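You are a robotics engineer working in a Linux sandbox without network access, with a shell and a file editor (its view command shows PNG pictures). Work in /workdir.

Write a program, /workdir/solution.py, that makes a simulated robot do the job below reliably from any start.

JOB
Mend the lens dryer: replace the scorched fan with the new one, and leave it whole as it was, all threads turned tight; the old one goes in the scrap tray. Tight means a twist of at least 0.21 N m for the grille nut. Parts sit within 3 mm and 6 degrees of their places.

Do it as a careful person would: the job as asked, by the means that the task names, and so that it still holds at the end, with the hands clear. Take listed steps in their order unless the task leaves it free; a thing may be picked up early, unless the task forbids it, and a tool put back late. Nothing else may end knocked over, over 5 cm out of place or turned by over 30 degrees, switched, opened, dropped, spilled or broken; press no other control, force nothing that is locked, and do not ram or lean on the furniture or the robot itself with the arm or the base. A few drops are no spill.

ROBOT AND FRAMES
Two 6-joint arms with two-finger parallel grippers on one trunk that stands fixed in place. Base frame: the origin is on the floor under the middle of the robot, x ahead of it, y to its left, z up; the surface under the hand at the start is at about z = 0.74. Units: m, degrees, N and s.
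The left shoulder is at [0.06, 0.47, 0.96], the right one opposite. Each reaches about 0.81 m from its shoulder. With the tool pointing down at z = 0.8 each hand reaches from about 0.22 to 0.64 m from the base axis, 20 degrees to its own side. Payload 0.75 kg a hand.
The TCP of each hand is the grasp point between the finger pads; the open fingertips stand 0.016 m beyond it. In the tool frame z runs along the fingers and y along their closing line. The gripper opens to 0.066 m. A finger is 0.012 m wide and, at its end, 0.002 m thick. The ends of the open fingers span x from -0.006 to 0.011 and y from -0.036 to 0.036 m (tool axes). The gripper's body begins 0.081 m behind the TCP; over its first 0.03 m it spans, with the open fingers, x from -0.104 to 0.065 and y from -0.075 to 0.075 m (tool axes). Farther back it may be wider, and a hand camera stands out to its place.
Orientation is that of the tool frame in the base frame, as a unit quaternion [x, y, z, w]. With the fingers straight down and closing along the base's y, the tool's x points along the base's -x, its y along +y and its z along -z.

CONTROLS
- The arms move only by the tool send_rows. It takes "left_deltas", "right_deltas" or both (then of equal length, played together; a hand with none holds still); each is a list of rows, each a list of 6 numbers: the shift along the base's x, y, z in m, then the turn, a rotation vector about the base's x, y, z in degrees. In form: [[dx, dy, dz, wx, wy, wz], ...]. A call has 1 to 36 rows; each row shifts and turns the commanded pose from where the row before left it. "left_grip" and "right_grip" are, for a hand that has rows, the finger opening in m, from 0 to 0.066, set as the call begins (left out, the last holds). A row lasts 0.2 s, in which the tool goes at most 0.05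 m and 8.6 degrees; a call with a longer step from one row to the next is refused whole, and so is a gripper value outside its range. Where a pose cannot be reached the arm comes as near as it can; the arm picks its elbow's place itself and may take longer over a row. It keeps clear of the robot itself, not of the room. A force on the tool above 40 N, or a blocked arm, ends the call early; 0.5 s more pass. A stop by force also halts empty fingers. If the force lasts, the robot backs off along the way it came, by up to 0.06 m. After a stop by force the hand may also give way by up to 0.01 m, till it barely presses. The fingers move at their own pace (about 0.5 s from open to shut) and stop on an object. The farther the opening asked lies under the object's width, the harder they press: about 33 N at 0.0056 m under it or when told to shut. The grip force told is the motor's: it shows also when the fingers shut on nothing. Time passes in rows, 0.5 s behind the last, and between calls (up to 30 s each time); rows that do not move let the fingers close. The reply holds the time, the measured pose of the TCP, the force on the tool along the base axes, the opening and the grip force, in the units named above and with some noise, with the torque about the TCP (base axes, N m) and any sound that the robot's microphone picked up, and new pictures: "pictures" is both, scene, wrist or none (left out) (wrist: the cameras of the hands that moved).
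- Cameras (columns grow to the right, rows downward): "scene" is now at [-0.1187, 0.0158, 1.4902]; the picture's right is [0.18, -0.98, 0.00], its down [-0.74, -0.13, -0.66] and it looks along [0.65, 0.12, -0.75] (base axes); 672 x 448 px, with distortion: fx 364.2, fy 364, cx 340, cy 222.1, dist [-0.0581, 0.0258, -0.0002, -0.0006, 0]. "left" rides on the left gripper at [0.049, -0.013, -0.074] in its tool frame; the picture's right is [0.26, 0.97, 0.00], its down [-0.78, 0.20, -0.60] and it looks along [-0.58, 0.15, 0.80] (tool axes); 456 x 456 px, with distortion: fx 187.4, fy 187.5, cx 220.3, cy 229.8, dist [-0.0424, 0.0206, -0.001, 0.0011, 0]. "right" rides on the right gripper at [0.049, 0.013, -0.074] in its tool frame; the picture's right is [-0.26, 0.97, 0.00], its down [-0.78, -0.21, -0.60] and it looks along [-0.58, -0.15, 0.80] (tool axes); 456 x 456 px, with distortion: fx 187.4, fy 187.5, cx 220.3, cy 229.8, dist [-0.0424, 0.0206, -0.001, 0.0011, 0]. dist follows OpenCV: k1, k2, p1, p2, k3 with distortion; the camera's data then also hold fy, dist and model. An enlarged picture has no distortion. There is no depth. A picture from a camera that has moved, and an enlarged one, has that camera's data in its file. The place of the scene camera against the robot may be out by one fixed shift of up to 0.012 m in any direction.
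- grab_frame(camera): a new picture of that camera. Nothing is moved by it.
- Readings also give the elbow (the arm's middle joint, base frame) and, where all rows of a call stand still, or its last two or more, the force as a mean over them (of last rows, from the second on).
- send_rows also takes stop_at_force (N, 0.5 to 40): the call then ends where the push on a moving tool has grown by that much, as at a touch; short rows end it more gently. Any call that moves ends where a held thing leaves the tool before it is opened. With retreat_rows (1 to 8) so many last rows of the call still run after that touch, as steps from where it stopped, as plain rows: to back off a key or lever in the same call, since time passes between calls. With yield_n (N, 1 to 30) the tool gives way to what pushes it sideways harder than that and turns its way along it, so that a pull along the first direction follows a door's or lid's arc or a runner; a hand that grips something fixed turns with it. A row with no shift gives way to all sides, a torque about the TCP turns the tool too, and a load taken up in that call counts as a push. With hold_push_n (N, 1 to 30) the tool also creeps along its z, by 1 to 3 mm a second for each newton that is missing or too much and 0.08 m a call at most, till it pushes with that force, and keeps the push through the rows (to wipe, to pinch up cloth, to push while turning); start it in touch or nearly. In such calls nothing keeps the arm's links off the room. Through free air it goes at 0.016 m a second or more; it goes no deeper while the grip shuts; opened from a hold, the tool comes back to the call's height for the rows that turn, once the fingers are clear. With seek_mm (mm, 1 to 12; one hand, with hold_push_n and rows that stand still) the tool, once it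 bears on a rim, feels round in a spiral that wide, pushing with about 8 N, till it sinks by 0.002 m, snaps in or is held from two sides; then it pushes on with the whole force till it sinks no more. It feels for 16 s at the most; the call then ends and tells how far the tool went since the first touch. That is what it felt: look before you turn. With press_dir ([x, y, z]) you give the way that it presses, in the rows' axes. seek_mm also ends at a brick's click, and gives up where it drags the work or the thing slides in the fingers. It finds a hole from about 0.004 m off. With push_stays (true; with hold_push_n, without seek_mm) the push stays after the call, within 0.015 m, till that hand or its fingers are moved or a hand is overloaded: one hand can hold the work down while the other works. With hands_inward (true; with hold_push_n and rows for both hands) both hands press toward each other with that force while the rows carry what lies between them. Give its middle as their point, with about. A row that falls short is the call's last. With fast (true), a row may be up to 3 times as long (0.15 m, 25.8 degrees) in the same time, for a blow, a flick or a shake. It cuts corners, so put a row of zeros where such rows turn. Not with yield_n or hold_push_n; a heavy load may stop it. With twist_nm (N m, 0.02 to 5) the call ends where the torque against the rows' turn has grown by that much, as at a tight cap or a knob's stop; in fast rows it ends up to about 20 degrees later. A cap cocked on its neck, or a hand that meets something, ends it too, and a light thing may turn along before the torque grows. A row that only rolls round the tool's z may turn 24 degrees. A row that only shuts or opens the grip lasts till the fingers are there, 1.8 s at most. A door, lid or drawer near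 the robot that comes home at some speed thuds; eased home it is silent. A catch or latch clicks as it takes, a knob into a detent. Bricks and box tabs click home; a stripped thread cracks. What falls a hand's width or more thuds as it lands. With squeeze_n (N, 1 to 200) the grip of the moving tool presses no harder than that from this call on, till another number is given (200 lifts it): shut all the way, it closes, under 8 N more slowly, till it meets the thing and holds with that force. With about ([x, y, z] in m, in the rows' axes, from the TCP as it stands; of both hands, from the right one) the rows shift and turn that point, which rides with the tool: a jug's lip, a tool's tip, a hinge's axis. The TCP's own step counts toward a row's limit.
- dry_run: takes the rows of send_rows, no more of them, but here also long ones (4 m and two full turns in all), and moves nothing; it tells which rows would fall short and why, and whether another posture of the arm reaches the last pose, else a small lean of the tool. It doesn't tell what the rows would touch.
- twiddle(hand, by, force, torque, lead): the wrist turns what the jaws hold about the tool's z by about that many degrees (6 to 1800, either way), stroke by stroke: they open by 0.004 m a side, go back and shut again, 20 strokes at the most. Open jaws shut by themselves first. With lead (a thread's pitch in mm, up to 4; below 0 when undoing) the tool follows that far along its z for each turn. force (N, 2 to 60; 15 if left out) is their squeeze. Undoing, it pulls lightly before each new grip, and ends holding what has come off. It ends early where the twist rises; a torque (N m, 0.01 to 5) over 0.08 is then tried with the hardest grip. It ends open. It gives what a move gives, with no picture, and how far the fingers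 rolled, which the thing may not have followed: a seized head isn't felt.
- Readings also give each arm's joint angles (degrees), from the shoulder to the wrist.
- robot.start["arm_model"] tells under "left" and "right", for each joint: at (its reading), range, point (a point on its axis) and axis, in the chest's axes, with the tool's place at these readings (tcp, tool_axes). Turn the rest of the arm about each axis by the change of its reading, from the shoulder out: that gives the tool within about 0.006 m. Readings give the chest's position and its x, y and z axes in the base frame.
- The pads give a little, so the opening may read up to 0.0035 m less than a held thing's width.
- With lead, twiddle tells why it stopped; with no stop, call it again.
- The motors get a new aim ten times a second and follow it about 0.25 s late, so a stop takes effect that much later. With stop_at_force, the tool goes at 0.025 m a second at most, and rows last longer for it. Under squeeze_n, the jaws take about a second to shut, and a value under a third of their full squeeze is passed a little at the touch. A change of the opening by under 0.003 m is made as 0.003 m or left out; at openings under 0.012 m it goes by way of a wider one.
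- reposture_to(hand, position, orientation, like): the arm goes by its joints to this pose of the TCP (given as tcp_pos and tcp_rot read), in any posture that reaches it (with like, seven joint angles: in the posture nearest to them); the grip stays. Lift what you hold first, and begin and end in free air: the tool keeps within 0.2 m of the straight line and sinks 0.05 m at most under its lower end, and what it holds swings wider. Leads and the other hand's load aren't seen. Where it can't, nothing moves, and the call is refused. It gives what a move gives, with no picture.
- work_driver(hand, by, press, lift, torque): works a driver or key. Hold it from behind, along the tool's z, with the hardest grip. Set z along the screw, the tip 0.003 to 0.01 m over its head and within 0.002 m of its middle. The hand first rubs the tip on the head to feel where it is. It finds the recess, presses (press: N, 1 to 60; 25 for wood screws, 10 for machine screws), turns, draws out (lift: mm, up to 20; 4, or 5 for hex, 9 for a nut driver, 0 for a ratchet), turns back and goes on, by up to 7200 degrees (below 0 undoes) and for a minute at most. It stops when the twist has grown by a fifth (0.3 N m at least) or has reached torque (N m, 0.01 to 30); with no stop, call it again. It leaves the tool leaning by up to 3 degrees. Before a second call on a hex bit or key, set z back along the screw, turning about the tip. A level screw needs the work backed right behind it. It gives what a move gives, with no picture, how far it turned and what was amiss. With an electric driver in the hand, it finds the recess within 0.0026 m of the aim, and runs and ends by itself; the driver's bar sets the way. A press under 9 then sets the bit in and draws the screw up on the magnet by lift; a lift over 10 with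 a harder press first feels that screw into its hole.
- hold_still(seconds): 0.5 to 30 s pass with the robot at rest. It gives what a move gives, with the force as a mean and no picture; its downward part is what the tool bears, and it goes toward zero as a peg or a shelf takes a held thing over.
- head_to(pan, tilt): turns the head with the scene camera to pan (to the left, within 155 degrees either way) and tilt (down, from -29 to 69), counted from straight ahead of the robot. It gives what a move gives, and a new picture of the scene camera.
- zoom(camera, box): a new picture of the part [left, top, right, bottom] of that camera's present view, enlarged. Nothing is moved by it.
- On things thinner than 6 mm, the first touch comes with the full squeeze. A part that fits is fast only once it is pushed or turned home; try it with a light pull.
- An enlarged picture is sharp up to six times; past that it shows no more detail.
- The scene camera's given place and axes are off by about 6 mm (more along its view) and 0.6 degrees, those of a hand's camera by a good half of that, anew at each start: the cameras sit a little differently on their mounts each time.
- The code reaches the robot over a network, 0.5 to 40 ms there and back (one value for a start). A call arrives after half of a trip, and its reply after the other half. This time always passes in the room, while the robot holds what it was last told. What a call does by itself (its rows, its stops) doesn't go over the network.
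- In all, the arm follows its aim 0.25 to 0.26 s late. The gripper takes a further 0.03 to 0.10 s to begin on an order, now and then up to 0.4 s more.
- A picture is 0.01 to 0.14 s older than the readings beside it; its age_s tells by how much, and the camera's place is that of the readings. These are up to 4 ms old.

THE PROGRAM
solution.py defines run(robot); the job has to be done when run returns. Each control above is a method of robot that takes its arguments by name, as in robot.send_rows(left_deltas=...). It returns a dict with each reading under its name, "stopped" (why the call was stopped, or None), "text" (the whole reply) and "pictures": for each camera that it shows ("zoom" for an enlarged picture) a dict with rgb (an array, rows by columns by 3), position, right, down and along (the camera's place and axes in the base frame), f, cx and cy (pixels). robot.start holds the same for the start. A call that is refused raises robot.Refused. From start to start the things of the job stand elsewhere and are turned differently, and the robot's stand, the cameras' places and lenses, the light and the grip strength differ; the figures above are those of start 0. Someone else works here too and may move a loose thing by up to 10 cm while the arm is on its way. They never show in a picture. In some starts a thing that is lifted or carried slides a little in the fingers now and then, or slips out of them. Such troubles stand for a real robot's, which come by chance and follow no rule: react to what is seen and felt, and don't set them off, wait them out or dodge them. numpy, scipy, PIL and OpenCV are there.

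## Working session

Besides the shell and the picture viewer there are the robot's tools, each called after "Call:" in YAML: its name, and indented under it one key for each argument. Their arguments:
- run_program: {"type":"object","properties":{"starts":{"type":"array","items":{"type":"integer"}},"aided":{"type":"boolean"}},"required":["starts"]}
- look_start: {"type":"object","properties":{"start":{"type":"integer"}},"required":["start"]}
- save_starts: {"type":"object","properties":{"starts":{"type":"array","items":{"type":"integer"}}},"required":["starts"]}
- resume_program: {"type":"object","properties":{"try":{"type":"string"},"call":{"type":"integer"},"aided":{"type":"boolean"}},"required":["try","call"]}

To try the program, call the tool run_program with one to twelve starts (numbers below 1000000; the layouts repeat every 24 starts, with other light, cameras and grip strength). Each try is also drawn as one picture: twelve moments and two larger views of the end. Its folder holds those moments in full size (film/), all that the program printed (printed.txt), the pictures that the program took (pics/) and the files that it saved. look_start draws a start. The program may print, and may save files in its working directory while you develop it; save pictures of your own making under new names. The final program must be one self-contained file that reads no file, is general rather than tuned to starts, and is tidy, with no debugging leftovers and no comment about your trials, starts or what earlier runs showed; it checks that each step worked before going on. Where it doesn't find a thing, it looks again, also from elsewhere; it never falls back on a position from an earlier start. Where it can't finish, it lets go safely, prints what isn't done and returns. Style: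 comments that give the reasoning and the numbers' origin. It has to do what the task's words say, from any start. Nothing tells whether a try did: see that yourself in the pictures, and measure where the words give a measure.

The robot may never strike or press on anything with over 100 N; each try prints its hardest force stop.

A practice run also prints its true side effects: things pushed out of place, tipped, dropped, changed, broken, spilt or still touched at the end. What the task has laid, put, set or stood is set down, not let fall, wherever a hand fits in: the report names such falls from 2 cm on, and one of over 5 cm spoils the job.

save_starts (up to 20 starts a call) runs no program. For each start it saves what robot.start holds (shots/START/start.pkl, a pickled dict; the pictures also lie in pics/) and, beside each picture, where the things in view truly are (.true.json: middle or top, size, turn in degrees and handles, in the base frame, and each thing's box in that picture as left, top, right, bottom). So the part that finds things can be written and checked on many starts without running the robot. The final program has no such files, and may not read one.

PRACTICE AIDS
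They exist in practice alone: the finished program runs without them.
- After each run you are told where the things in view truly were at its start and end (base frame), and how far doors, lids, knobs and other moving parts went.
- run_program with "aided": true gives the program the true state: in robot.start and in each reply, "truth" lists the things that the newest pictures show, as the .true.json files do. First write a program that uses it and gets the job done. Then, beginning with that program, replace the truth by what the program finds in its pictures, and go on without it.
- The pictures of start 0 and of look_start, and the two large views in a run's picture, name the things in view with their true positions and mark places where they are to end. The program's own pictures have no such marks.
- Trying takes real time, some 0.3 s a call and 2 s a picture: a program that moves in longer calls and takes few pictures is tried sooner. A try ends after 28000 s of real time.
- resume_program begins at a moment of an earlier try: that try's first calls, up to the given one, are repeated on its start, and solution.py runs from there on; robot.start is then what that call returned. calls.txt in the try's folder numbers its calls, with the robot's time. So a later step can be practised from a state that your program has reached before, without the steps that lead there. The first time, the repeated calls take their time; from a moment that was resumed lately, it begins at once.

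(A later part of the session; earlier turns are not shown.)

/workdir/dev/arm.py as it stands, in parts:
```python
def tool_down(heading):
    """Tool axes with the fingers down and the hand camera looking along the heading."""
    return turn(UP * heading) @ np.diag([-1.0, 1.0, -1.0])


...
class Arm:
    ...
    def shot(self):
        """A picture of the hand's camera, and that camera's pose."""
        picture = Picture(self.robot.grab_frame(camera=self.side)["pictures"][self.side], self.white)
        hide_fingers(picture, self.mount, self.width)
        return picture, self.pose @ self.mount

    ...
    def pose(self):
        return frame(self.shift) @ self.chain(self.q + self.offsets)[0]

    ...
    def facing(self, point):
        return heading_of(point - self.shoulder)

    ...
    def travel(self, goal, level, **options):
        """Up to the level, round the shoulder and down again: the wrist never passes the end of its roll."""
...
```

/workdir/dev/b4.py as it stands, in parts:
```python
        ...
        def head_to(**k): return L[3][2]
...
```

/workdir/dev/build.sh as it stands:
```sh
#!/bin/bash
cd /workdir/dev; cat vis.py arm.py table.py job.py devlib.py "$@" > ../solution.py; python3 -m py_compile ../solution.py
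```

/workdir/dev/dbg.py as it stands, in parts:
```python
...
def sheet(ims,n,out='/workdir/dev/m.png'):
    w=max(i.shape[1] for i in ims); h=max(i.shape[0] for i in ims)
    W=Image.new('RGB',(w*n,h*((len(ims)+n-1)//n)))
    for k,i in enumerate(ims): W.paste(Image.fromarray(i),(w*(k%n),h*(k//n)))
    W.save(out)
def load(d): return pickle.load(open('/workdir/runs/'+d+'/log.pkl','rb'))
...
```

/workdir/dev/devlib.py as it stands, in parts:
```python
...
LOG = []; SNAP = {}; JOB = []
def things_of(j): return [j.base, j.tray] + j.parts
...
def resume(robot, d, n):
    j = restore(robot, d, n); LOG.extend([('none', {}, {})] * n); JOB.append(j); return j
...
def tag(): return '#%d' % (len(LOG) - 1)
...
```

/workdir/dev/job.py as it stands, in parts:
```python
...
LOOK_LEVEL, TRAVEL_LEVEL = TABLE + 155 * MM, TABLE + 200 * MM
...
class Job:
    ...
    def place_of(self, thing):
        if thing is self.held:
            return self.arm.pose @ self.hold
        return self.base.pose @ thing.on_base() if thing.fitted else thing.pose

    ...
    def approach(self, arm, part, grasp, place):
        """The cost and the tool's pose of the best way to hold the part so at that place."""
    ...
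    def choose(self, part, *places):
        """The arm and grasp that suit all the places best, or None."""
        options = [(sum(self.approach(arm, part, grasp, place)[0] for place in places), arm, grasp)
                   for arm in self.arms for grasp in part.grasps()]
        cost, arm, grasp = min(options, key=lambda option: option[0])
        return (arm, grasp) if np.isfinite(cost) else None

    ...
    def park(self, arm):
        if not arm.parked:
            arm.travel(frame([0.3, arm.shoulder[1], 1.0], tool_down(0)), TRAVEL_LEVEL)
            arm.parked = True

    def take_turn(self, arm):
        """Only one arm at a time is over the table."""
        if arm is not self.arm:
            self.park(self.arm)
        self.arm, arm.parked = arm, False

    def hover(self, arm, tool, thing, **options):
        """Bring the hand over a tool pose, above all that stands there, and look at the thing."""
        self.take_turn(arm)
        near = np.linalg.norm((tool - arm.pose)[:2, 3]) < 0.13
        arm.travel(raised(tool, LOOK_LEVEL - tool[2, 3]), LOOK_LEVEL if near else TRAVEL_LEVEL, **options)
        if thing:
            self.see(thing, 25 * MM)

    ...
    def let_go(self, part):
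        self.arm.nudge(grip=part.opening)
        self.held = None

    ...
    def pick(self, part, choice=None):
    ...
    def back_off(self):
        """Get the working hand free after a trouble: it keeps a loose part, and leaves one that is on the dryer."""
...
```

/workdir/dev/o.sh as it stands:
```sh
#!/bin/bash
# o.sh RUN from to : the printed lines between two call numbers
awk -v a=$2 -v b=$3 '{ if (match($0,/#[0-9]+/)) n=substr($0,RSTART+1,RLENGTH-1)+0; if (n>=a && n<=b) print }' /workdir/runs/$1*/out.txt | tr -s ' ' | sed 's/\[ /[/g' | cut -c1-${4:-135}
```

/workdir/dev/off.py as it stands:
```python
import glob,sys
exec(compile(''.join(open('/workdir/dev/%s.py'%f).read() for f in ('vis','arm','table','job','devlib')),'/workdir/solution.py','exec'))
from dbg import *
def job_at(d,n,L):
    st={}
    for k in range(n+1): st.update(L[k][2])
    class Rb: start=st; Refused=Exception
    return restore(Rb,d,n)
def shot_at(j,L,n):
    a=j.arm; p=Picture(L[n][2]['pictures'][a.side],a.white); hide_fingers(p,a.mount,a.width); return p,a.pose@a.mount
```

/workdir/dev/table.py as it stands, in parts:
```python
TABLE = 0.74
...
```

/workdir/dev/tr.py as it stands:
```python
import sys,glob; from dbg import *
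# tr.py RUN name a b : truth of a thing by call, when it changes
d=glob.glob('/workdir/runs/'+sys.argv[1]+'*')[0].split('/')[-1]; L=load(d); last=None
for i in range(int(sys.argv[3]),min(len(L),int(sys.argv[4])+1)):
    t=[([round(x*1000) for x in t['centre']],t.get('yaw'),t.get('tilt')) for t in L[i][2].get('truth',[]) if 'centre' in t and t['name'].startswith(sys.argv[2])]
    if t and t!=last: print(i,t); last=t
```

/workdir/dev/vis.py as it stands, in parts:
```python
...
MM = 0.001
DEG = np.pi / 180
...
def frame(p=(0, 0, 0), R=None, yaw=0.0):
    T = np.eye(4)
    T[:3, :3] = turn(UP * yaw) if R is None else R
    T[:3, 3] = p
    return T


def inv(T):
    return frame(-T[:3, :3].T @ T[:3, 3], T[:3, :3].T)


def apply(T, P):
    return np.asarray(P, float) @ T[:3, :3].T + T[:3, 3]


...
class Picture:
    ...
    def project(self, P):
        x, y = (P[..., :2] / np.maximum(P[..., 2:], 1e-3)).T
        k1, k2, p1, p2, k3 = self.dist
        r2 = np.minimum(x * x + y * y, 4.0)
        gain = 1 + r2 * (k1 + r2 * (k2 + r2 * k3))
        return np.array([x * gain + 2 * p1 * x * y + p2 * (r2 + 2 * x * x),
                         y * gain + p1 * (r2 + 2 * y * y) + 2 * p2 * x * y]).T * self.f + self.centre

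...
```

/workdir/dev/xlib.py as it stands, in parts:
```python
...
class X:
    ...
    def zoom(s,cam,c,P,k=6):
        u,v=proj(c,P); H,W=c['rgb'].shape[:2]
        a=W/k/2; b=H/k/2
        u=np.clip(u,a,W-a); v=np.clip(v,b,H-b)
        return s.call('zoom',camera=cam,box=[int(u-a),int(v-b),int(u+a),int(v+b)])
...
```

View /workdir/runs/030_start48/film.png

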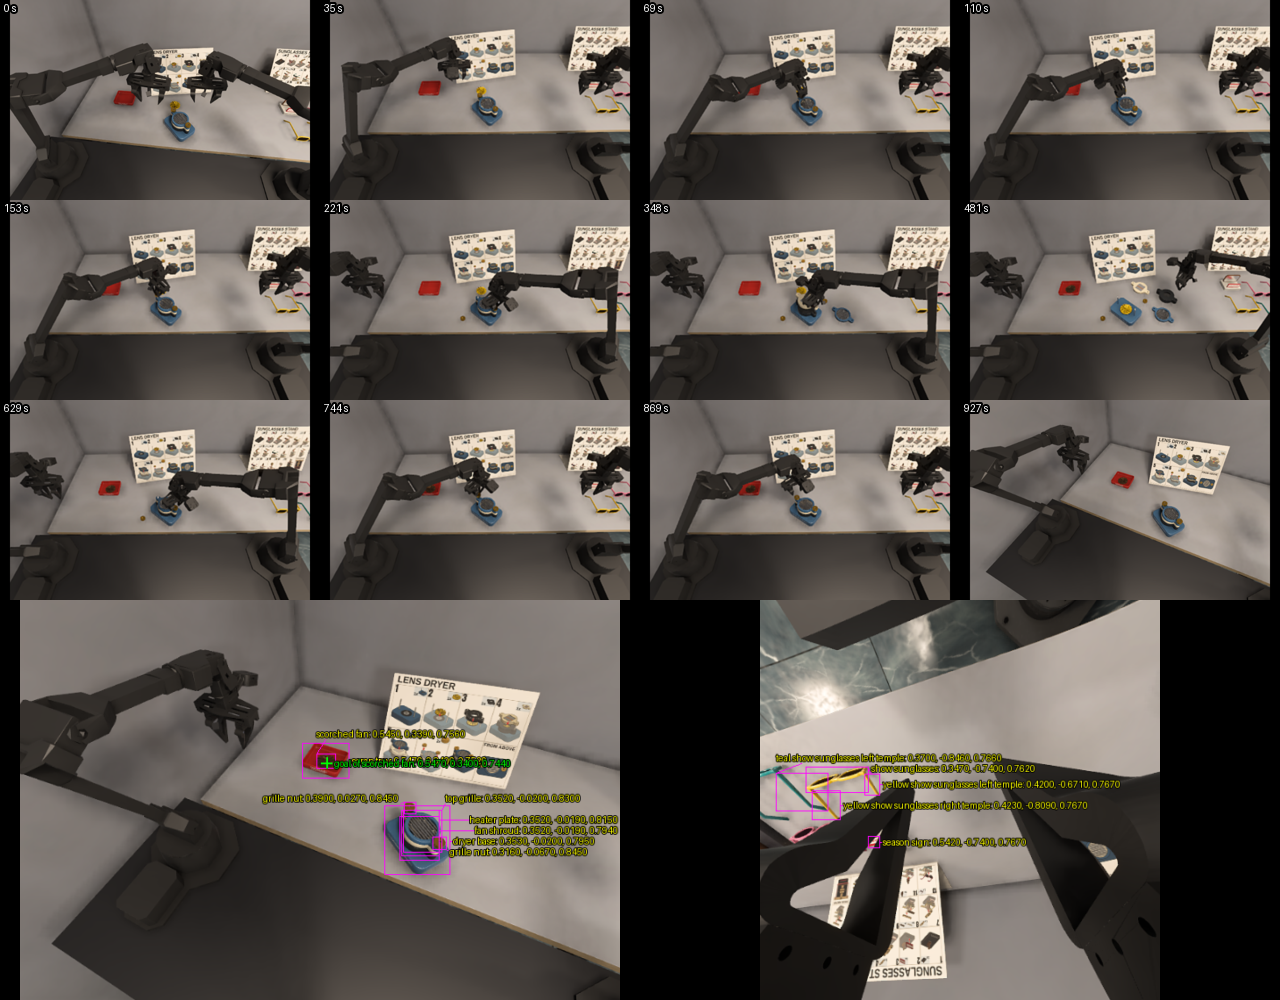

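```bash
cd /workdir/dev; ./o.sh 030_start26 417 453 200; python3 tr.py 030_start26 'grille nut' 417 453 | tail -30; cat v.py; cat calls.py
```

```text
 #417 see dryer 0.97/170 [333.7 20.9 -0.1] y66.6 tilt [0.0 -0.1] true [334.0 15.0 795.0] y-114.0 t0
 lift -0.22 cant -0.1 (0.97) [-0.1 0.1] top grille
#417 STEP bring second grille nut t542
 #420 see second grille nut 0.91/113 [278.6 160.9 -1.3] y11.4 tilt [-0.1 0.1] true [280.0 156.0 747.0] y51.0 t0
 #422 see second grille nut 0.90/112 [279.1 161.2 1.0] y11.4 tilt [0.1 0.0] true [280.0 156.0 747.0] y51.0 t0
 #427 gripped l [279.8 159.6 763.9] tilt [0.2 -0.2] az -108.7 F [0.3 -1.4 0.0] Tz 0.00 w 26.1
 #428 !! send_rows: heard: thud | stopped in row 8 (left hand): the held thing left the tool; the commanded pose is now the measured one
#428 TROUBLE
Looking afresh, since the left arm was stopped: stopped in row 8 (left hand): the held thing left the tool; the commanded pose is now the measured one.
find dryer (404, 0.94)
find first grille nut (124, 1.0)
find second grille nut (124, 1.0)
#434 STEP bring second grille nut t570
 #436 see second grille nut 0.56/70 [383.7 294.2 0.2] y-16.8 tilt [0.0 -0.0] true [390.0 290.0 753.0] y98.0 t90
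#436 TROUBLE
Looking afresh, since the second grille nut is not where it was.
find dryer (403, 0.94)
find first grille nut (124, 1.0)
find second grille nut (124, 1.0)
#442 STEP bring second grille nut t579
 #444 see second grille nut 0.62/77 [384.0 294.2 0.3] y-29.0 tilt [0.0 -0.0] true [390.0 290.0 753.0] y98.0 t90
 #447 see second grille nut 0.54/67 [386.7 294.0 1.9] y-29.0 tilt [0.0 0.0] true [390.0 290.0 753.0] y98.0 t90
#447 TROUBLE
Looking afresh, since the second grille nut is not where it was.
find dryer (403, 0.94)
find first grille nut (124, 1.0)
find second grille nut (124, 1.0)
#453 STEP bring second grille nut t592
#453 END t592 False
417 [([280, 156, 747], 51.0, 0), ([278, -125, 747], 55.0, 0)]
427 [([281, 155, 748], 51.0, 0), ([278, -125, 747], 55.0, 0)]
428 [([390, 290, 753], 98.0, 90), ([278, -125, 747], 55.0, 0)]
from off import *
# v.py RUN thing call...: redraw the fit of a logged look
d=glob.glob('/workdir/runs/'+sys.argv[1]+'*')[0].split('/')[-1]; L=load(d); ims=[]
for n in map(int,sys.argv[3:]):
    j=job_at(d,n,L); p,cam=shot_at(j,L,n); th=eval('j.'+sys.argv[2]); fs=[]
    if j.held:
        fs.append(fit(p,[(j.held.solids,np.eye(4))],inv(j.arm.mount)@j.hold,[2*MM]*3+[2*DEG]*3,j.bodies([j.held],cam),pivot=apply(inv(j.hold),PAD)))
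    if th is not j.held and th.pose is not None: fs.append(j.match(th,p,cam,th.pose,8*MM))
    print(n,[(round(f.share,2),int(f.count),(np.sqrt(np.diag(f.cov))/([MM]*3+[DEG]*3)).round(2).tolist()) for f in fs]); ims.append(draw(p,fs,1))
sheet(ims,min(3,len(ims)))
import sys,glob; from dbg import *
np.set_printoptions(precision=1,suppress=True,linewidth=200)
d=glob.glob('/workdir/runs/'+sys.argv[1]+'*')[0].split('/')[-1]; L=load(d)
for i in range(int(sys.argv[2]),min(len(L),int(sys.argv[3])+1)):
    n,k,o=L[i]
    hs=[h for h in ('left','right') if h+'_deltas' in k or k.get('hand')==h or k.get('camera')==h]
    if not hs: print(i,n,{a:b for a,b in k.items()}); continue
    for h in hs:
        r=np.array(k.get(h+'_deltas',np.zeros((0,6))))
        if h+'_tcp_pos' not in o: print(i,n,h[0]); continue
        print(i,n[:4],h[0],'t%.1f'%o['time'],len(r),r.sum(0)*[1000,1000,1000,1,1,1],{a[-4:]:b for a,b in k.items() if 'deltas' not in a and a not in('camera','position','orientation','like','hand')} or '',np.array(o[h+'_tcp_pos'])*1000,'F',o[h+'_contact_force'],'T',o[h+'_torque'],'w%.1f'%(o[h+'_width']*1000),'q6',o[h+'_joint angles'][6],o['stopped'] or '')
```

```bash
cd /workdir/dev; python3 calls.py 030_start26 426 431; python3 - <<'E'
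from dbg import *
import glob
np.set_printoptions(precision=1,suppress=True,linewidth=200)
for d in sorted(glob.glob('/workdir/runs/0*')):
    try: L=load(d.split('/')[-1])
    except Exception as e: continue
    for i,(n,k,o) in enumerate(L):
        t=o.get('text','') if isinstance(o,dict) else ''
        if 'left the tool' in t or 'thud' in t:
            h='left' if 'left_deltas' in k else 'right'
            r=np.array(k.get(h+'_deltas',np.zeros((1,6))))
            print(d[-12:],i,n,[l for l in t.split('\n') if 'left the tool' in l or 'heard' in l][0][:60], np.cumsum(r[:,2])[:10]*1000, np.array(o.get(h+'_tcp_pos',[0]))*1000, o.get(h+'_width'))
E
cat off.py dbg.py; python3 v.py 030_start26 'nuts[1]' 436 447
```

```text
426 send l t558.0 1 [ 1.8  0.4 -3.8  0.3  0.2  0.2]  [279.1 155.2 763.1] F [-1.5, 2.7, -0.1] T [-0.05, -0.06, -0.1] w50.2 q6 -55.7 
427 send l t559.4 1 [0. 0. 0. 0. 0. 0.] {'grip': 0.0} [280.  153.7 763.1] F [0.3, -1.4, 0.0] T [0.06, 0.08, 0.0] w26.1 q6 -55.7 
428 send l t561.9 10 [ 80.5 -81.  135.    0.1  -0.8  -4.6]  [296.3 137.5 895.1] F [0.3, 0.4, -0.6] T [-0.07, -0.07, 0.03] w0.0 q6 -57.3 stopped in row 8 (left hand): the held thing left the tool; the commanded pose is now the measured one
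429 send l t562.6 1 [0. 0. 0. 0. 0. 0.]  [296.3 137.5 895.1] F [-0.7, -0.7, -1.2] T [-0.05, -0.09, 0.02] w0.0 q6 -57.3 
430 send l t563.5 1 [0. 0. 0. 0. 0. 0.] {'grip': 0.036000000000000004} [295.9 137.8 895.1] F [-0.4, 1.3, -0.1] T [-0.05, -0.09, 0.01] w36.0 q6 -57.3 
431 send l t564.8 4 [ 0.7 -1.1 58.4 -1.5 -1.  -0.2]  [296.8 137.6 945.9] F [1.1, -0.8, -3.0] T [-0.1, -0.01, 0.01] w36.0 q6 -57.3 
s/011_start5 51 send_rows stopped in row 5 (left hand): the held thing left the tool;  [0.1 0.1 0.2 0.3 0.3 0.4 0.4 0.5 0.6 0.6] [340.5  74.2 860.5] 0.0
s/013_start5 130 send_rows stopped in row 8 (right hand): the held thing left the tool; [  5.7  -6.8 -22.5 -38.2 -53.9 -69.6 -82.1 -89.1] [ 316.8 -154.5  792.9] 0.0
/028_start26 96 send_rows stopped in row 1 (right hand): the held thing left the tool; [0.] [334.8 -42.3 853.5] 0.0
/028_start29 101 send_rows stopped in row 1 (right hand): the held thing left the tool; [0.] [375.6 -62.8 857.1] 0.0
/029_start26 221 send_rows stopped in row 3 (right hand): the held thing left the tool; [ 4.   8.1 12.1] [315.9 -31.8 873.7] 0.0
/029_start40 1219 send_rows stopped in row 6 (left hand): the held thing left the tool;  [ 7.4 28.4 49.4 59.9 53.4 51.3 50.1 48.9 47.2 46.5] [313.5 124.  935. ] 0.0
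/030_start26 428 send_rows heard: thud [ 16.8  41.8  72.  102.2 126.3 138.4 131.  132.5 134.1 135. ] [296.3 137.5 895.1] 0.0
import glob,sys
exec(compile(''.join(open('/workdir/dev/%s.py'%f).read() for f in ('vis','arm','table','job','devlib')),'/workdir/solution.py','exec'))
from dbg import *
def job_at(d,n,L):
    st={}
    for k in range(n+1): st.update(L[k][2])
    class Rb: start=st; Refused=Exception
    return restore(Rb,d,n)
def shot_at(j,L,n):
    a=j.arm; p=Picture(L[n][2]['pictures'][a.side],a.white); hide_fingers(p,a.mount,a.width); return p,a.pose@a.mount
import cv2, numpy as np, pickle
from PIL import Image
def draw(pic,fits,k=2):
    im=cv2.resize(pic.rgb,None,fx=k,fy=k,interpolation=cv2.INTER_CUBIC)
    if pic.hidden.any():
        cs,_=cv2.findContours(cv2.resize(pic.hidden,None,fx=k,fy=k),cv2.RETR_LIST,cv2.CHAIN_APPROX_SIMPLE); cv2.drawContours(im,cs,-1,(255,0,255),1)
    for f in fits:
        if not hasattr(f,'edges'): continue
        for uv,g,s in zip(f.edges.uv,f.good,f.sure):
            p=((uv+0.5)*k-0.5)*16
            cv2.circle(im,(int(p[0]),int(p[1])),18,(0,255,0) if g else (255,255,0) if s>0.3 else (255,0,0),-1,cv2.LINE_AA,4)
    return im
def sheet(ims,n,out='/workdir/dev/m.png'):
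    w=max(i.shape[1] for i in ims); h=max(i.shape[0] for i in ims)
    W=Image.new('RGB',(w*n,h*((len(ims)+n-1)//n)))
    for k,i in enumerate(ims): W.paste(Image.fromarray(i),(w*(k%n),h*(k//n)))
    W.save(out)
def load(d): return pickle.load(open('/workdir/runs/'+d+'/log.pkl','rb'))
def plot(panels,out='/workdir/dev/m.png',w=600,h=300,n=3):
    ims=[]
    cols=[(200,0,0),(0,140,0),(0,0,220),(200,120,0),(150,0,150),(0,150,150)]
    for title,curves in panels:
        im=np.full((h,w,3),255,np.uint8)
        X=np.concatenate([c[0] for c in curves]); Y=np.concatenate([c[1] for c in curves])
        x0,x1,y0,y1=X.min(),X.max()+1e-9,Y.min(),Y.max()+1e-9
        f=lambda x,y:np.c_[50+(np.array(x)-x0)/(x1-x0)*(w-60),h-20-(np.array(y)-y0)/(y1-y0)*(h-40)].astype(np.int32)
        for v in np.linspace(y0,y1,5):
            p=f([x0,x1],[v,v]); cv2.line(im,tuple(p[0]),tuple(p[1]),(220,220,220)); cv2.putText(im,'%.2f'%v,(0,p[0][1]),0,0.4,(0,0,0))
        for v in np.linspace(x0,x1,5):
            p=f([v],[y0]); cv2.putText(im,'%.2f'%v,(p[0][0]-25,h-4),0,0.4,(0,0,0))
        for k,c in enumerate(curves):
            p=f(c[0],c[1])
            if len(c)<3: cv2.polylines(im,[p],False,cols[k%6],1,cv2.LINE_AA)
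            for a in p: cv2.circle(im,tuple(a),2,cols[k%6],-1)
        cv2.putText(im,title,(60,14),0,0.5,(0,0,0))
        ims.append(im)
    sheet(ims,n,out)
436 [(np.float64(0.56), 70, [0.55, 0.44, 1.12, 0.5, 0.5, 4.58])]
447 [(np.float64(0.52), 65, [0.55, 0.51, 0.95, 0.5, 0.5, 4.58])]
```

View /workdir/dev/m.png

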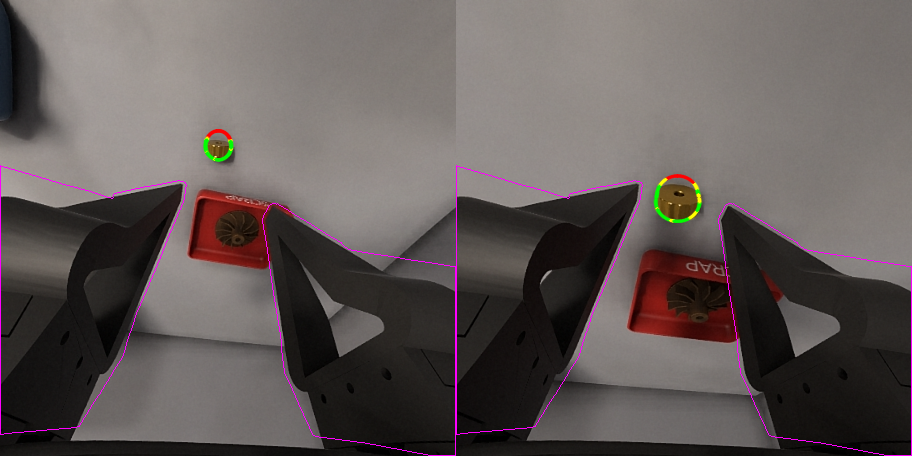

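```bash
cd /workdir/dev; python3 - <<'E'
from dbg import *
np.set_printoptions(precision=1,suppress=True,linewidth=200)
for d,n in (('013_start5',130),('029_start26',221),('029_start40',1219)):
    L=load(d); last={}
    for i in range(n-3,min(n+3,len(L))):
        o=L[i][2]
        cur={(t['name'],tuple(np.round(np.array(t['centre'])*1000).astype(int).tolist()),t.get('yaw'),t.get('tilt')) for t in o.get('truth',[]) if 'centre' in t and any(k in t['name'] for k in ('nut','fan','heater','grille'))}
        if i>n-3: print(d,i,sorted(cur-last))
        last=cur
E
cat r.py | head -40; python3 - <<'E'
import pickle
L=pickle.load(open('/workdir/runs/030_start48/log.pkl','rb'))
m=L[0][2]['arm_model']['left']; print(m['range'])
print([t for t in L[289][2]['truth'] if 'nut' in t['name'] or 'fan' in t['name']])
E
```

```text
013_start5 128 [('fan shroud', (354, -26, 804), -89.0, 7), ('grille nut', (357, -78, 867), -56.0, 7), ('heater plate', (355, -23, 825), -89.0, 7), ('top grille', (355, -21, 840), -89.0, 7)]
013_start5 129 [('fan shroud', (348, -44, 794), -94.0, 0), ('grille nut', (344, -103, 850), -59.0, 0), ('heater plate', (348, -44, 815), -94.0, 0), ('top grille', (348, -44, 830), -94.0, 0)]
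013_start5 130 [('grille nut', (344, -103, 851), -46.0, 0)]
013_start5 131 []
013_start5 132 []
029_start26 219 [('heater plate', (335, 20, 836), -111.0, 0)]
029_start26 220 [('heater plate', (334, 20, 847), -111.0, 1)]
029_start26 221 [('heater plate', (335, 20, 815), -111.0, 0)]
029_start26 222 []
029_start26 223 []
029_start40 1217 [('top grille', (362, 65, 860), -29.0, 0)]
029_start40 1218 []
029_start40 1219 [('top grille', (359, 66, 859), -29.0, 0)]
029_start40 1220 []
029_start40 1221 []
def note_see(*a): pass
def main(robot):
    j=Job(robot); JOB.append(j); j.survey()
    for a in j.arms: j.register(a)
    nut=j.nuts[0]; j.reach_round(nut,0); arm=j.arm
    def yaw(n,near=None): return float(truth_of(n,near).split('y')[1].split()[0])
    def item(): return '%d:%.2f'%((yaw('grille nut',arm.pose[:3,3])-yaw('dryer')+180)%360-180,-arm.torque@arm.chain(arm.q)[0][:3,2])
    def series(t,n,d):
        out=[]
        for k in range(n):
            arm.roll(d*DEG); out.append(item())
            if abs(arm.torque[2])>1.6: break
        print(tag(),t,' '.join(out),'base',yaw('dryer'),arm.force,arm.width)
    j.see(j.base); arm.settle(j.stroke_start(nut,0),PAD,1*MM)
    series('free ccw',6,8); series('free cw',6,-8)
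    j.grip(nut)
    series('undo',16,2); series('undo',12,6); series('do',12,-6); series('do',10,-3)
    arm.nudge(UP*-.012,rows=3); show(arm,'pressed')
    series('more',10,-4); series('more',10,-5); series('more',8,-6); series('back',10,4)
[[-175.0, 175.0], [-104.0, 70.0], [0.0, 0.0], [2.0, 178.0], [-175.0, 175.0], [-105.0, 126.0], [-175.0, 175.0]]
[{'name': 'new fan', 'centre': [0.529, 0.003, 0.752], 'size': [0.066, 0.066, 0.025], 'yaw': -34.0, 'tilt': 0, 'foot_top_z': [0.74, 0.765]}, {'name': 'fan shroud', 'centre': [0.472, -0.28, 0.754], 'size': [0.144, 0.092, 0.028], 'yaw': -132.0, 'tilt': 0, 'foot_top_z': [0.74, 0.768]}, {'name': 'grille nut', 'centre': [0.317, 0.109, 0.747], 'size': [0.029, 0.029, 0.015], 'yaw': 128.0, 'tilt': 0, 'foot_top_z': [0.74, 0.755]}, {'name': 'grille nut', 'centre': [0.437, -0.142, 0.747], 'size': [0.029, 0.029, 0.015], 'yaw': 109.0, 'tilt': 0, 'foot_top_z': [0.74, 0.755]}, {'name': 'scorched fan', 'centre': [0.545, 0.339, 0.756], 'size': [0.066, 0.066, 0.025], 'yaw': -43.0, 'tilt': 0, 'foot_top_z': [0.744, 0.769]}]
```

```bash
cd /workdir/dev; cat > r.py <<'E'
def note_see(*a): pass
def note_held(*a): pass
def show(*a): pass
def tr(j, part, robot):
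    o = robot.head_to(pan=0, tilt=55)
    name = part.name.replace('first ', '').replace('second ', '')
    ts = [t for t in o['truth'] if t['name'] == name]
    if part in j.nuts:
        other = j.place_of(j.nuts[part is j.nuts[0]])[:2, 3]
        ts = sorted(ts, key=lambda t: -np.linalg.norm(np.array(t['centre'])[:2] - other))
    return ts[0] if ts else None
def drop(j, part, rng):
    """carry toward the dryer and open the fingers on the way"""
    arm = j.arm; tool = j.approach(arm, part, inv(j.hold), j.base.pose @ part.seat)[1]
    if tool is None: tool = frame(j.base.pose[:3, 3], arm.pose[:3, :3])
    play = arm.play
    def cut(aims, **o):
        k = min(int(rng.integers(3, 10)), len(aims) - 1)
        play(aims[:k]); play(aims[k:k + 3], grip=0.066)
    arm.play = cut
    try: j.hover(arm, tool, None)
    finally: del arm.play
def dumps(): return None
def main(robot):
    j = resume(robot, '030_start48', 289); rng = np.random.default_rng(SEED); out = []
    j.old.pose = j.old.last
    parts = [j.nuts[0], j.nuts[1], j.new, j.plates[2], j.plates[1], j.plates[0], j.old]
    for rnd in range(3):
        for part in list(parts):
            try:
                if part is j.old and rnd == 0: part.askew = True
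                j.pick(part, j.choose(part, j.place_of(part), j.base.pose @ part.seat)); part.askew = False
                drop(j, part, rng); where = j.place_of(part); j.held = None; j.back_off()
                for a in j.arms: j.park(a)
                t = tr(j, part, robot); head = LOG[-1][2]
                print(tag(), part.name, 'from', where[:3, 3] / MM, t and (t['centre'], t['yaw'], t['tilt'], t['foot_top_z']))
                if not t: parts.remove(part); continue
                c = np.array(t['centre']); arm = min(j.arms, key=lambda a: np.linalg.norm(a.shoulder - c)); j.take_turn(arm); shots = []
                for roll in -60, 60:
                    R = tool_down(arm.facing(c) + roll * DEG)
                    arm.travel(frame([*(c + 40 * MM * R[:, 0])[:2], TRAVEL_LEVEL], R), TRAVEL_LEVEL, grip=0.066)
                    p, cam = arm.shot(); uv = p.project(apply(inv(cam), c)); full = LOG[-1][2]['pictures'][arm.side]
                    h = 57 if part.round else 100
                    uv = np.clip(uv, h, 455 - h).astype(int)
                    z = robot.zoom(camera=arm.side, box=[int(uv[0] - h), int(uv[1] - h), int(uv[0] + h), int(uv[1] + h)])['pictures']['zoom']
                    shots.append((full, z, arm.pose, arm.mount, arm.white, arm.width))
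                out.append(dict(part=j.parts.index(part), truth=t, head=head, shots=shots, where=where, poses=[x.pose for x in things_of(j)]))
                pickle.dump(out, open('drops.pkl', 'wb'))
                if t['tilt'] < 5 and t['foot_top_z'][0] < 0.743: part.pose = part.last = frame([c[0], c[1], TABLE], yaw=t['yaw'] * DEG)
                else:
                    parts.remove(part); part.pose = frame(c)
            except Trouble as e:
                print(tag(), part.name, 'trouble', e); parts.remove(part); j.back_off()
                if j.held: j.let_go(j.held)
SEED = 1
E
./build.sh r.py
```

```text
(no output)
```

Call:
resume_program:
  try: "030_start48"
  call: 289
  aided: true

```text
start 48: the program ran to its end; ended at 966 s after 397 calls; force stops 0; side effects: ld fan old was dropped, not set down; ld grille was dropped, not set down; ld nut1 was dropped, not set down; picture: runs/031_start48/film.png
truly, at the start (base frame, m): dryer base middle [0.358, -0.028, 0.795], turned -138.0 degrees; new fan middle [0.529, 0.003, 0.752], turned -34.0 degrees; fan shroud middle [0.358, -0.028, 0.794], turned -138.0 degrees; heater plate middle [0.358, -0.028, 0.815], turned -138.0 degrees; top grille middle [0.358, -0.028, 0.83], turned -138.0 degrees; grille nut middle [0.403, 0.012, 0.845], turned -138.0 degrees; grille nut middle [0.313, -0.068, 0.845], turned -138.0 degrees; scrap top [0.547, 0.34, 0.744], turned -90.0 degrees; leaflet middle [0.73, -0.019, 0.873], turned -79.0 degrees
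truly, at the end (base frame, m): dryer base middle [0.356, -0.022, 0.795], turned -132.0 degrees; new fan middle [0.536, -0.03, 0.752], turned -27.0 degrees; fan shroud middle [0.47, -0.282, 0.754], turned -131.0 degrees; heater plate middle [0.55, -0.125, 0.747], turned -130.0 degrees; top grille middle [0.372, -0.16, 0.747], turned -137.0 degrees; grille nut middle [0.329, 0.167, 0.747], turned 173.0 degrees; grille nut middle [0.385, -0.099, 0.747], turned 5.0 degrees; scorched fan middle [0.541, 0.316, 0.756], turned -48.0 degrees; scrap top [0.547, 0.34, 0.744], turned -90.0 degrees; leaflet middle [0.73, -0.019, 0.873], turned -79.0 degrees; scrap tray middle [0.547, 0.34, 0.752], turned -90.0 degrees
truly, parts that move: yellow show sunglasses left temple turns from 88 (shut) to 0 (open) degrees: -0 at the start, -0 to -0 on the way, -0 at the end; yellow show sunglasses right temple turns from 88 (shut) to 0 (open) degrees: 0 at the start, 0 to 0 on the way, 0 at the end; teal show sunglasses left temple turns from 88 (shut) to 0 (open) degrees: -0 at the start, -0 to -0 on the way, -0 at the end
```

```bash
cd /workdir/dev; cat ../runs/031*/out.txt | cut -c1-170
```

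```text
  #305 !! send_rows: heard: thud
#311 first grille nut from [ 379.6 -100.7  916.9] ([0.44, -0.141, 0.747], 101.0, 0, [0.74, 0.755])
  #329 !! send_rows: heard: thud
#335 second grille nut from [357.0  69.0 871.4] ([0.315, 0.111, 0.747], 128.0, 0, [0.74, 0.755])
  #351 !! send_rows: heard: thud
#357 new fan from [401.1 -21.4 908.4] ([0.534, -0.033, 0.752], -31.0, 0, [0.74, 0.765])
  #373 !! send_rows: heard: thud
#379 top grille from [362.2 -84.4 916.9] ([0.346, -0.216, 0.747], -132.0, 0, [0.74, 0.755])
#406 heater plate from [ 552.5 -118.3  907.4] ([0.548, -0.123, 0.747], -131.0, 0, [0.74, 0.755])
  #421 !! send_rows: heard: thud
#427 fan shroud from [ 471.6 -281.0  913.3] ([0.47, -0.282, 0.754], -131.0, 0, [0.74, 0.768])
  #450 !! send_rows: heard: thud
#456 scorched fan from [498.3 169.7 909.9] ([0.541, 0.316, 0.756], -48.0, 0, [0.744, 0.769])
#485 first grille nut from [320.1 -67.2 905.1] ([0.385, -0.099, 0.747], 5.0, 180, [0.74, 0.755])
#510 second grille nut from [325.9 103.2 870.8] ([0.315, 0.112, 0.747], 125.0, 0, [0.74, 0.755])
  #527 !! send_rows: heard: thud
#533 new fan from [507.8 -24.7 906.3] ([0.54, -0.031, 0.752], -31.0, 0, [0.74, 0.765])
  #551 !! send_rows: heard: thud
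#557 top grille from [388.3 -40.1 918.9] ([0.36, -0.165, 0.747], -131.0, 0, [0.74, 0.755])
  #574 !! send_rows: heard: thud
#580 heater plate from [ 553.5 -122.1  919.0] ([0.548, -0.126, 0.747], -131.0, 0, [0.74, 0.755])
#588 fan shroud trouble the fan shroud is not where it was
  #605 !! send_rows: heard: thud
#611 second grille nut from [326.1 101.0 871.9] ([0.329, 0.167, 0.747], 173.0, 180, [0.74, 0.755])
  #627 !! send_rows: heard: thud
#633 new fan from [485.1 -23.9 905.9] ([0.536, -0.03, 0.752], -27.0, 0, [0.74, 0.765])
  #651 !! send_rows: heard: thud
#657 top grille from [ 361.9 -163.9  922.7] ([0.372, -0.16, 0.747], -137.0, 0, [0.74, 0.755])
  #673 !! send_rows: heard: thud
#679 heater plate from [ 552.5 -125.0  919.7] ([0.55, -0.125, 0.747], -130.0, 0, [0.74, 0.755])
```

```bash
cd /workdir/dev; cat > d1.py <<'E'
from off import *
D=pickle.load(open('/workdir/runs/031_start48/drops.pkl','rb')); ims=[]
for d in D:
    if d['part']>=5:
        for full,z,*_ in d['shots']:
            h=z['rgb'].shape[0]; ims.append(cv2.resize(z['rgb'][h//3:-h//3,h//3:-h//3],(228,228)))
print({k:v for k,v in z.items() if k!='rgb'},z['rgb'].shape); print({k:v for k,v in full.items() if k!='rgb'})
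sheet(ims[0::2]+ims[1::2],5,'m1.png')
L=load('031_start48')
ims=[L[i][2]['pictures']['right']['rgb'] for i in range(584,589) if L[i][0]=='grab_frame']
sheet(ims,len(ims),'m2.png')
sheet([np.array(Image.open(f)) for f in ('m1.png','m2.png')],1)
E
python3 d1.py
```

```text
{'position': array([0.2, 0.1, 1.0]), 'right': array([-0.5,  0.9, -0.0]), 'down': array([0.7, 0.4, 0.6]), 'along': array([ 0.5,  0.3, -0.8]), 'f': 738.2, 'cx': 253.8, 'cy': 478.9, 'age_s': 0.122} (456, 456, 3)
{'position': array([0.2, 0.1, 1.0]), 'right': array([-0.5,  0.9, -0.0]), 'down': array([0.7, 0.4, 0.6]), 'along': array([ 0.5,  0.3, -0.8]), 'f': 187.4, 'cx': 220.3, 'cy': 229.8, 'fy': 187.5, 'dist': array([-0.0,  0.0, -0.0,  0.0,  0.0]), 'model': 'radial', 'age_s': 0.105}
```

View /workdir/dev/m.png

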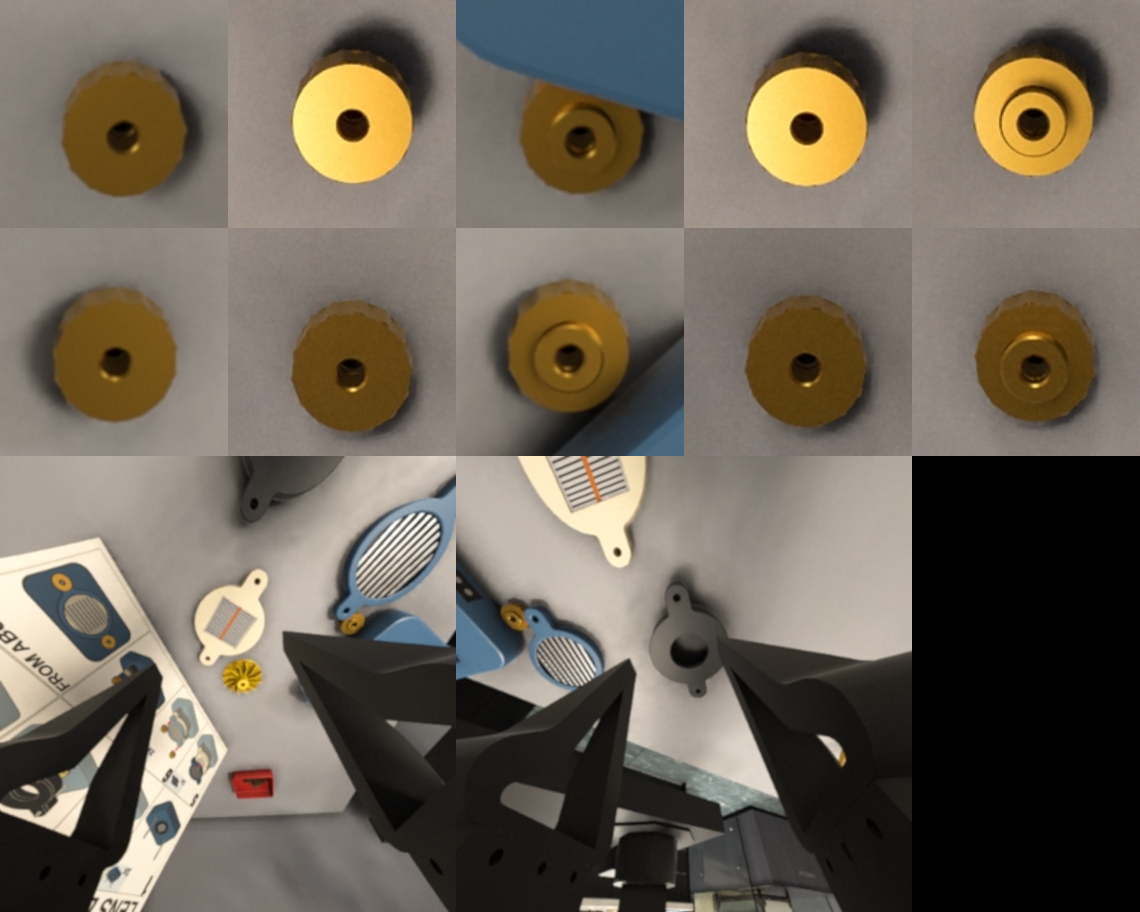

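```bash
cd /workdir/dev; cat > mv.py <<'E'
from dbg import *
import glob,sys
for d in sorted(sum([glob.glob('/workdir/runs/%s*'%a) for a in sys.argv[1:]],[])):
    try: L=load(d.split('/')[-1])
    except Exception as e: continue
    last={}; tcp={}
    for i,(n,k,o) in enumerate(L):
        if not isinstance(o,dict): continue
        before=dict(tcp)
        for h in ('left','right'):
            if h+'_tcp_pos' in o: tcp[h]=np.array(o[h+'_tcp_pos'])
        for t in o.get('truth',[]):
            if 'centre' not in t or not any(t['name'].startswith(s) for s in ('new fan','scrap tray','dryer','fan shroud','heater','top grille')): continue
            c=np.array(t['centre'])
            if t['name'] in last and np.linalg.norm(c-last[t['name']][0])>0.015 and abs(c[2]-last[t['name']][0][2])<0.002 and t['foot_top_z'][0]<0.742:
                print(d[-12:],last[t['name']][1],i,t['name'],last[t['name']][0],last[t['name']][2],c,t['yaw'],'hands',[round(float(np.linalg.norm(p-c)),2) for p in tcp.values()])
            last[t['name']]=(c,i,t['yaw'])
E
python3 mv.py 0; cat ed.py
```

```text
s/013_start5 87 88 dryer base [0.34  0.012 0.795] -79.0 [0.359 0.022 0.795] -77.0 hands [0.41, 0.09]
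/029_start40 20 21 dryer base [0.392 0.02  0.795] -31.0 [0.366 0.04  0.796] -35.0 hands [0.09, 0.56]
def edit(path,*pairs):
    s=open(path).read()
    for a,b in zip(pairs[::2],pairs[1::2]):
        assert s.count(a)==1,(s.count(a),a)
        s=s.replace(a,b)
    open(path,'w').write(s)
def swap(path,first,upto,text):
    s=open(path).read(); a=s.index(first); b=s.index(upto,a+1) if upto else len(s)
    open(path,'w').write(s[:a]+text+s[b:])
```

```bash
cd /workdir/dev; python3 calls.py 029_start40 17 24; python3 tr.py 029_start40 dryer 0 40; ./o.sh 029_start40 8 26
```

```text
17 send l t35.9 2 [ 1.6 -2.3  4.  -0.5 -0.4  0.2]  [342.9  52.3 859.9] F [-0.9, 0.5, -3.2] T [-0.07, 0.01, -0.07] w50.0 q6 -2.3 
18 send l t36.8 2 [-1.8  2.4 -2.   0.4  0.3 -0.5]  [342.7  52.4 862.1] F [2.7, -4.5, -1.8] T [-0.04, -0.07, 0.1] w50.0 q6 -2.5 
19 send l t37.5 1 [ 1.8  1.9 -6.7  0.6  0.4  0.3]  [342.8  52.1 862.1] F [1.9, -2.9, 0.7] T [0.07, 0.04, 0.06] w50.0 q6 -2.8 
20 send l t38.9 1 [0. 0. 0. 0. 0. 0.] {'grip': 0.0} [342.4  51.3 861.8] F [2.5, -3.6, -0.3] T [-0.03, 0.1, 0.03] w26.2 q6 -2.8 
21 send l t42.1 13 [-42.   22.    1.3  -0.3  -0.1   0.1]  [317.4  76.  861.9] F [13.2, -13.3, -4.0] T [0.17, 0.13, -0.05] w26.0 q6 -0.7 
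22 send l t43.0 1 [0. 0. 0. 0. 0. 0.] {'grip': 0.05} [304.4  74.6 860.2] F [4.7, -6.8, -1.3] T [-0.06, -0.04, -0.08] w50.0 q6 -0.5 
23 send l t44.1 3 [ 3.3 -2.9 38.7 -0.7 -0.8  0.1]  [304.7  74.3 893.5] F [0.4, 0.0, -4.1] T [-0.05, -0.01, -0.07] w50.0 q6 -0.5 
24 grab_frame l
0 [([392, 20, 795], -31.0, 0)]
21 [([366, 40, 796], -35.0, 0)]
22 [([366, 40, 795], -35.0, 0)]
36 [([367, 45, 795], -32.0, 0)]
 #8 see dryer 0.97/417 [385.6 33.3 0.2] y-31.8 tilt [1.0 -3.4] true [392.0 20.0 795.0] y-31.0 t0
#8 STEP bring_in_reach second grille nut t22
 #11 see dryer 0.88/449 [395.3 30.1 0.3] y-30.2 tilt [-0.2 0.2] true [392.0 20.0 795.0] y-31.0 t0
 #12 see dryer 0.87/359 [395.2 30.1 0.1] y-30.2 tilt [-0.0 0.1] true [392.0 20.0 795.0] y-31.0 t0
 lift 0.61 cant -0.0 (0.94) [-0.1 0.0]
 #14 see dryer 0.88/456 [395.5 29.6 -0.2] y-30.2 tilt [0.0 0.1] true [392.0 20.0 795.0] y-31.0 t0
 #21 drawn l [319.8 82.4 861.5] tilt [1.4 -1.1] az -54.3 F [13.2 -13.3 -4.0] Tz -0.05 w 26.0
 #24 see dryer 0.91/488 [369.4 50.0 -0.6] y-34.1 tilt [0.1 0.2] true [366.0 40.0 795.0] y-35.0 t0
#24 STEP unscrew second grille nut t44
 #26 see dryer 0.82/417 [367.7 48.6 1.3] y-34.8 tilt [0.1 -0.0] true [366.0 40.0 795.0] y-35.0 t0
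```

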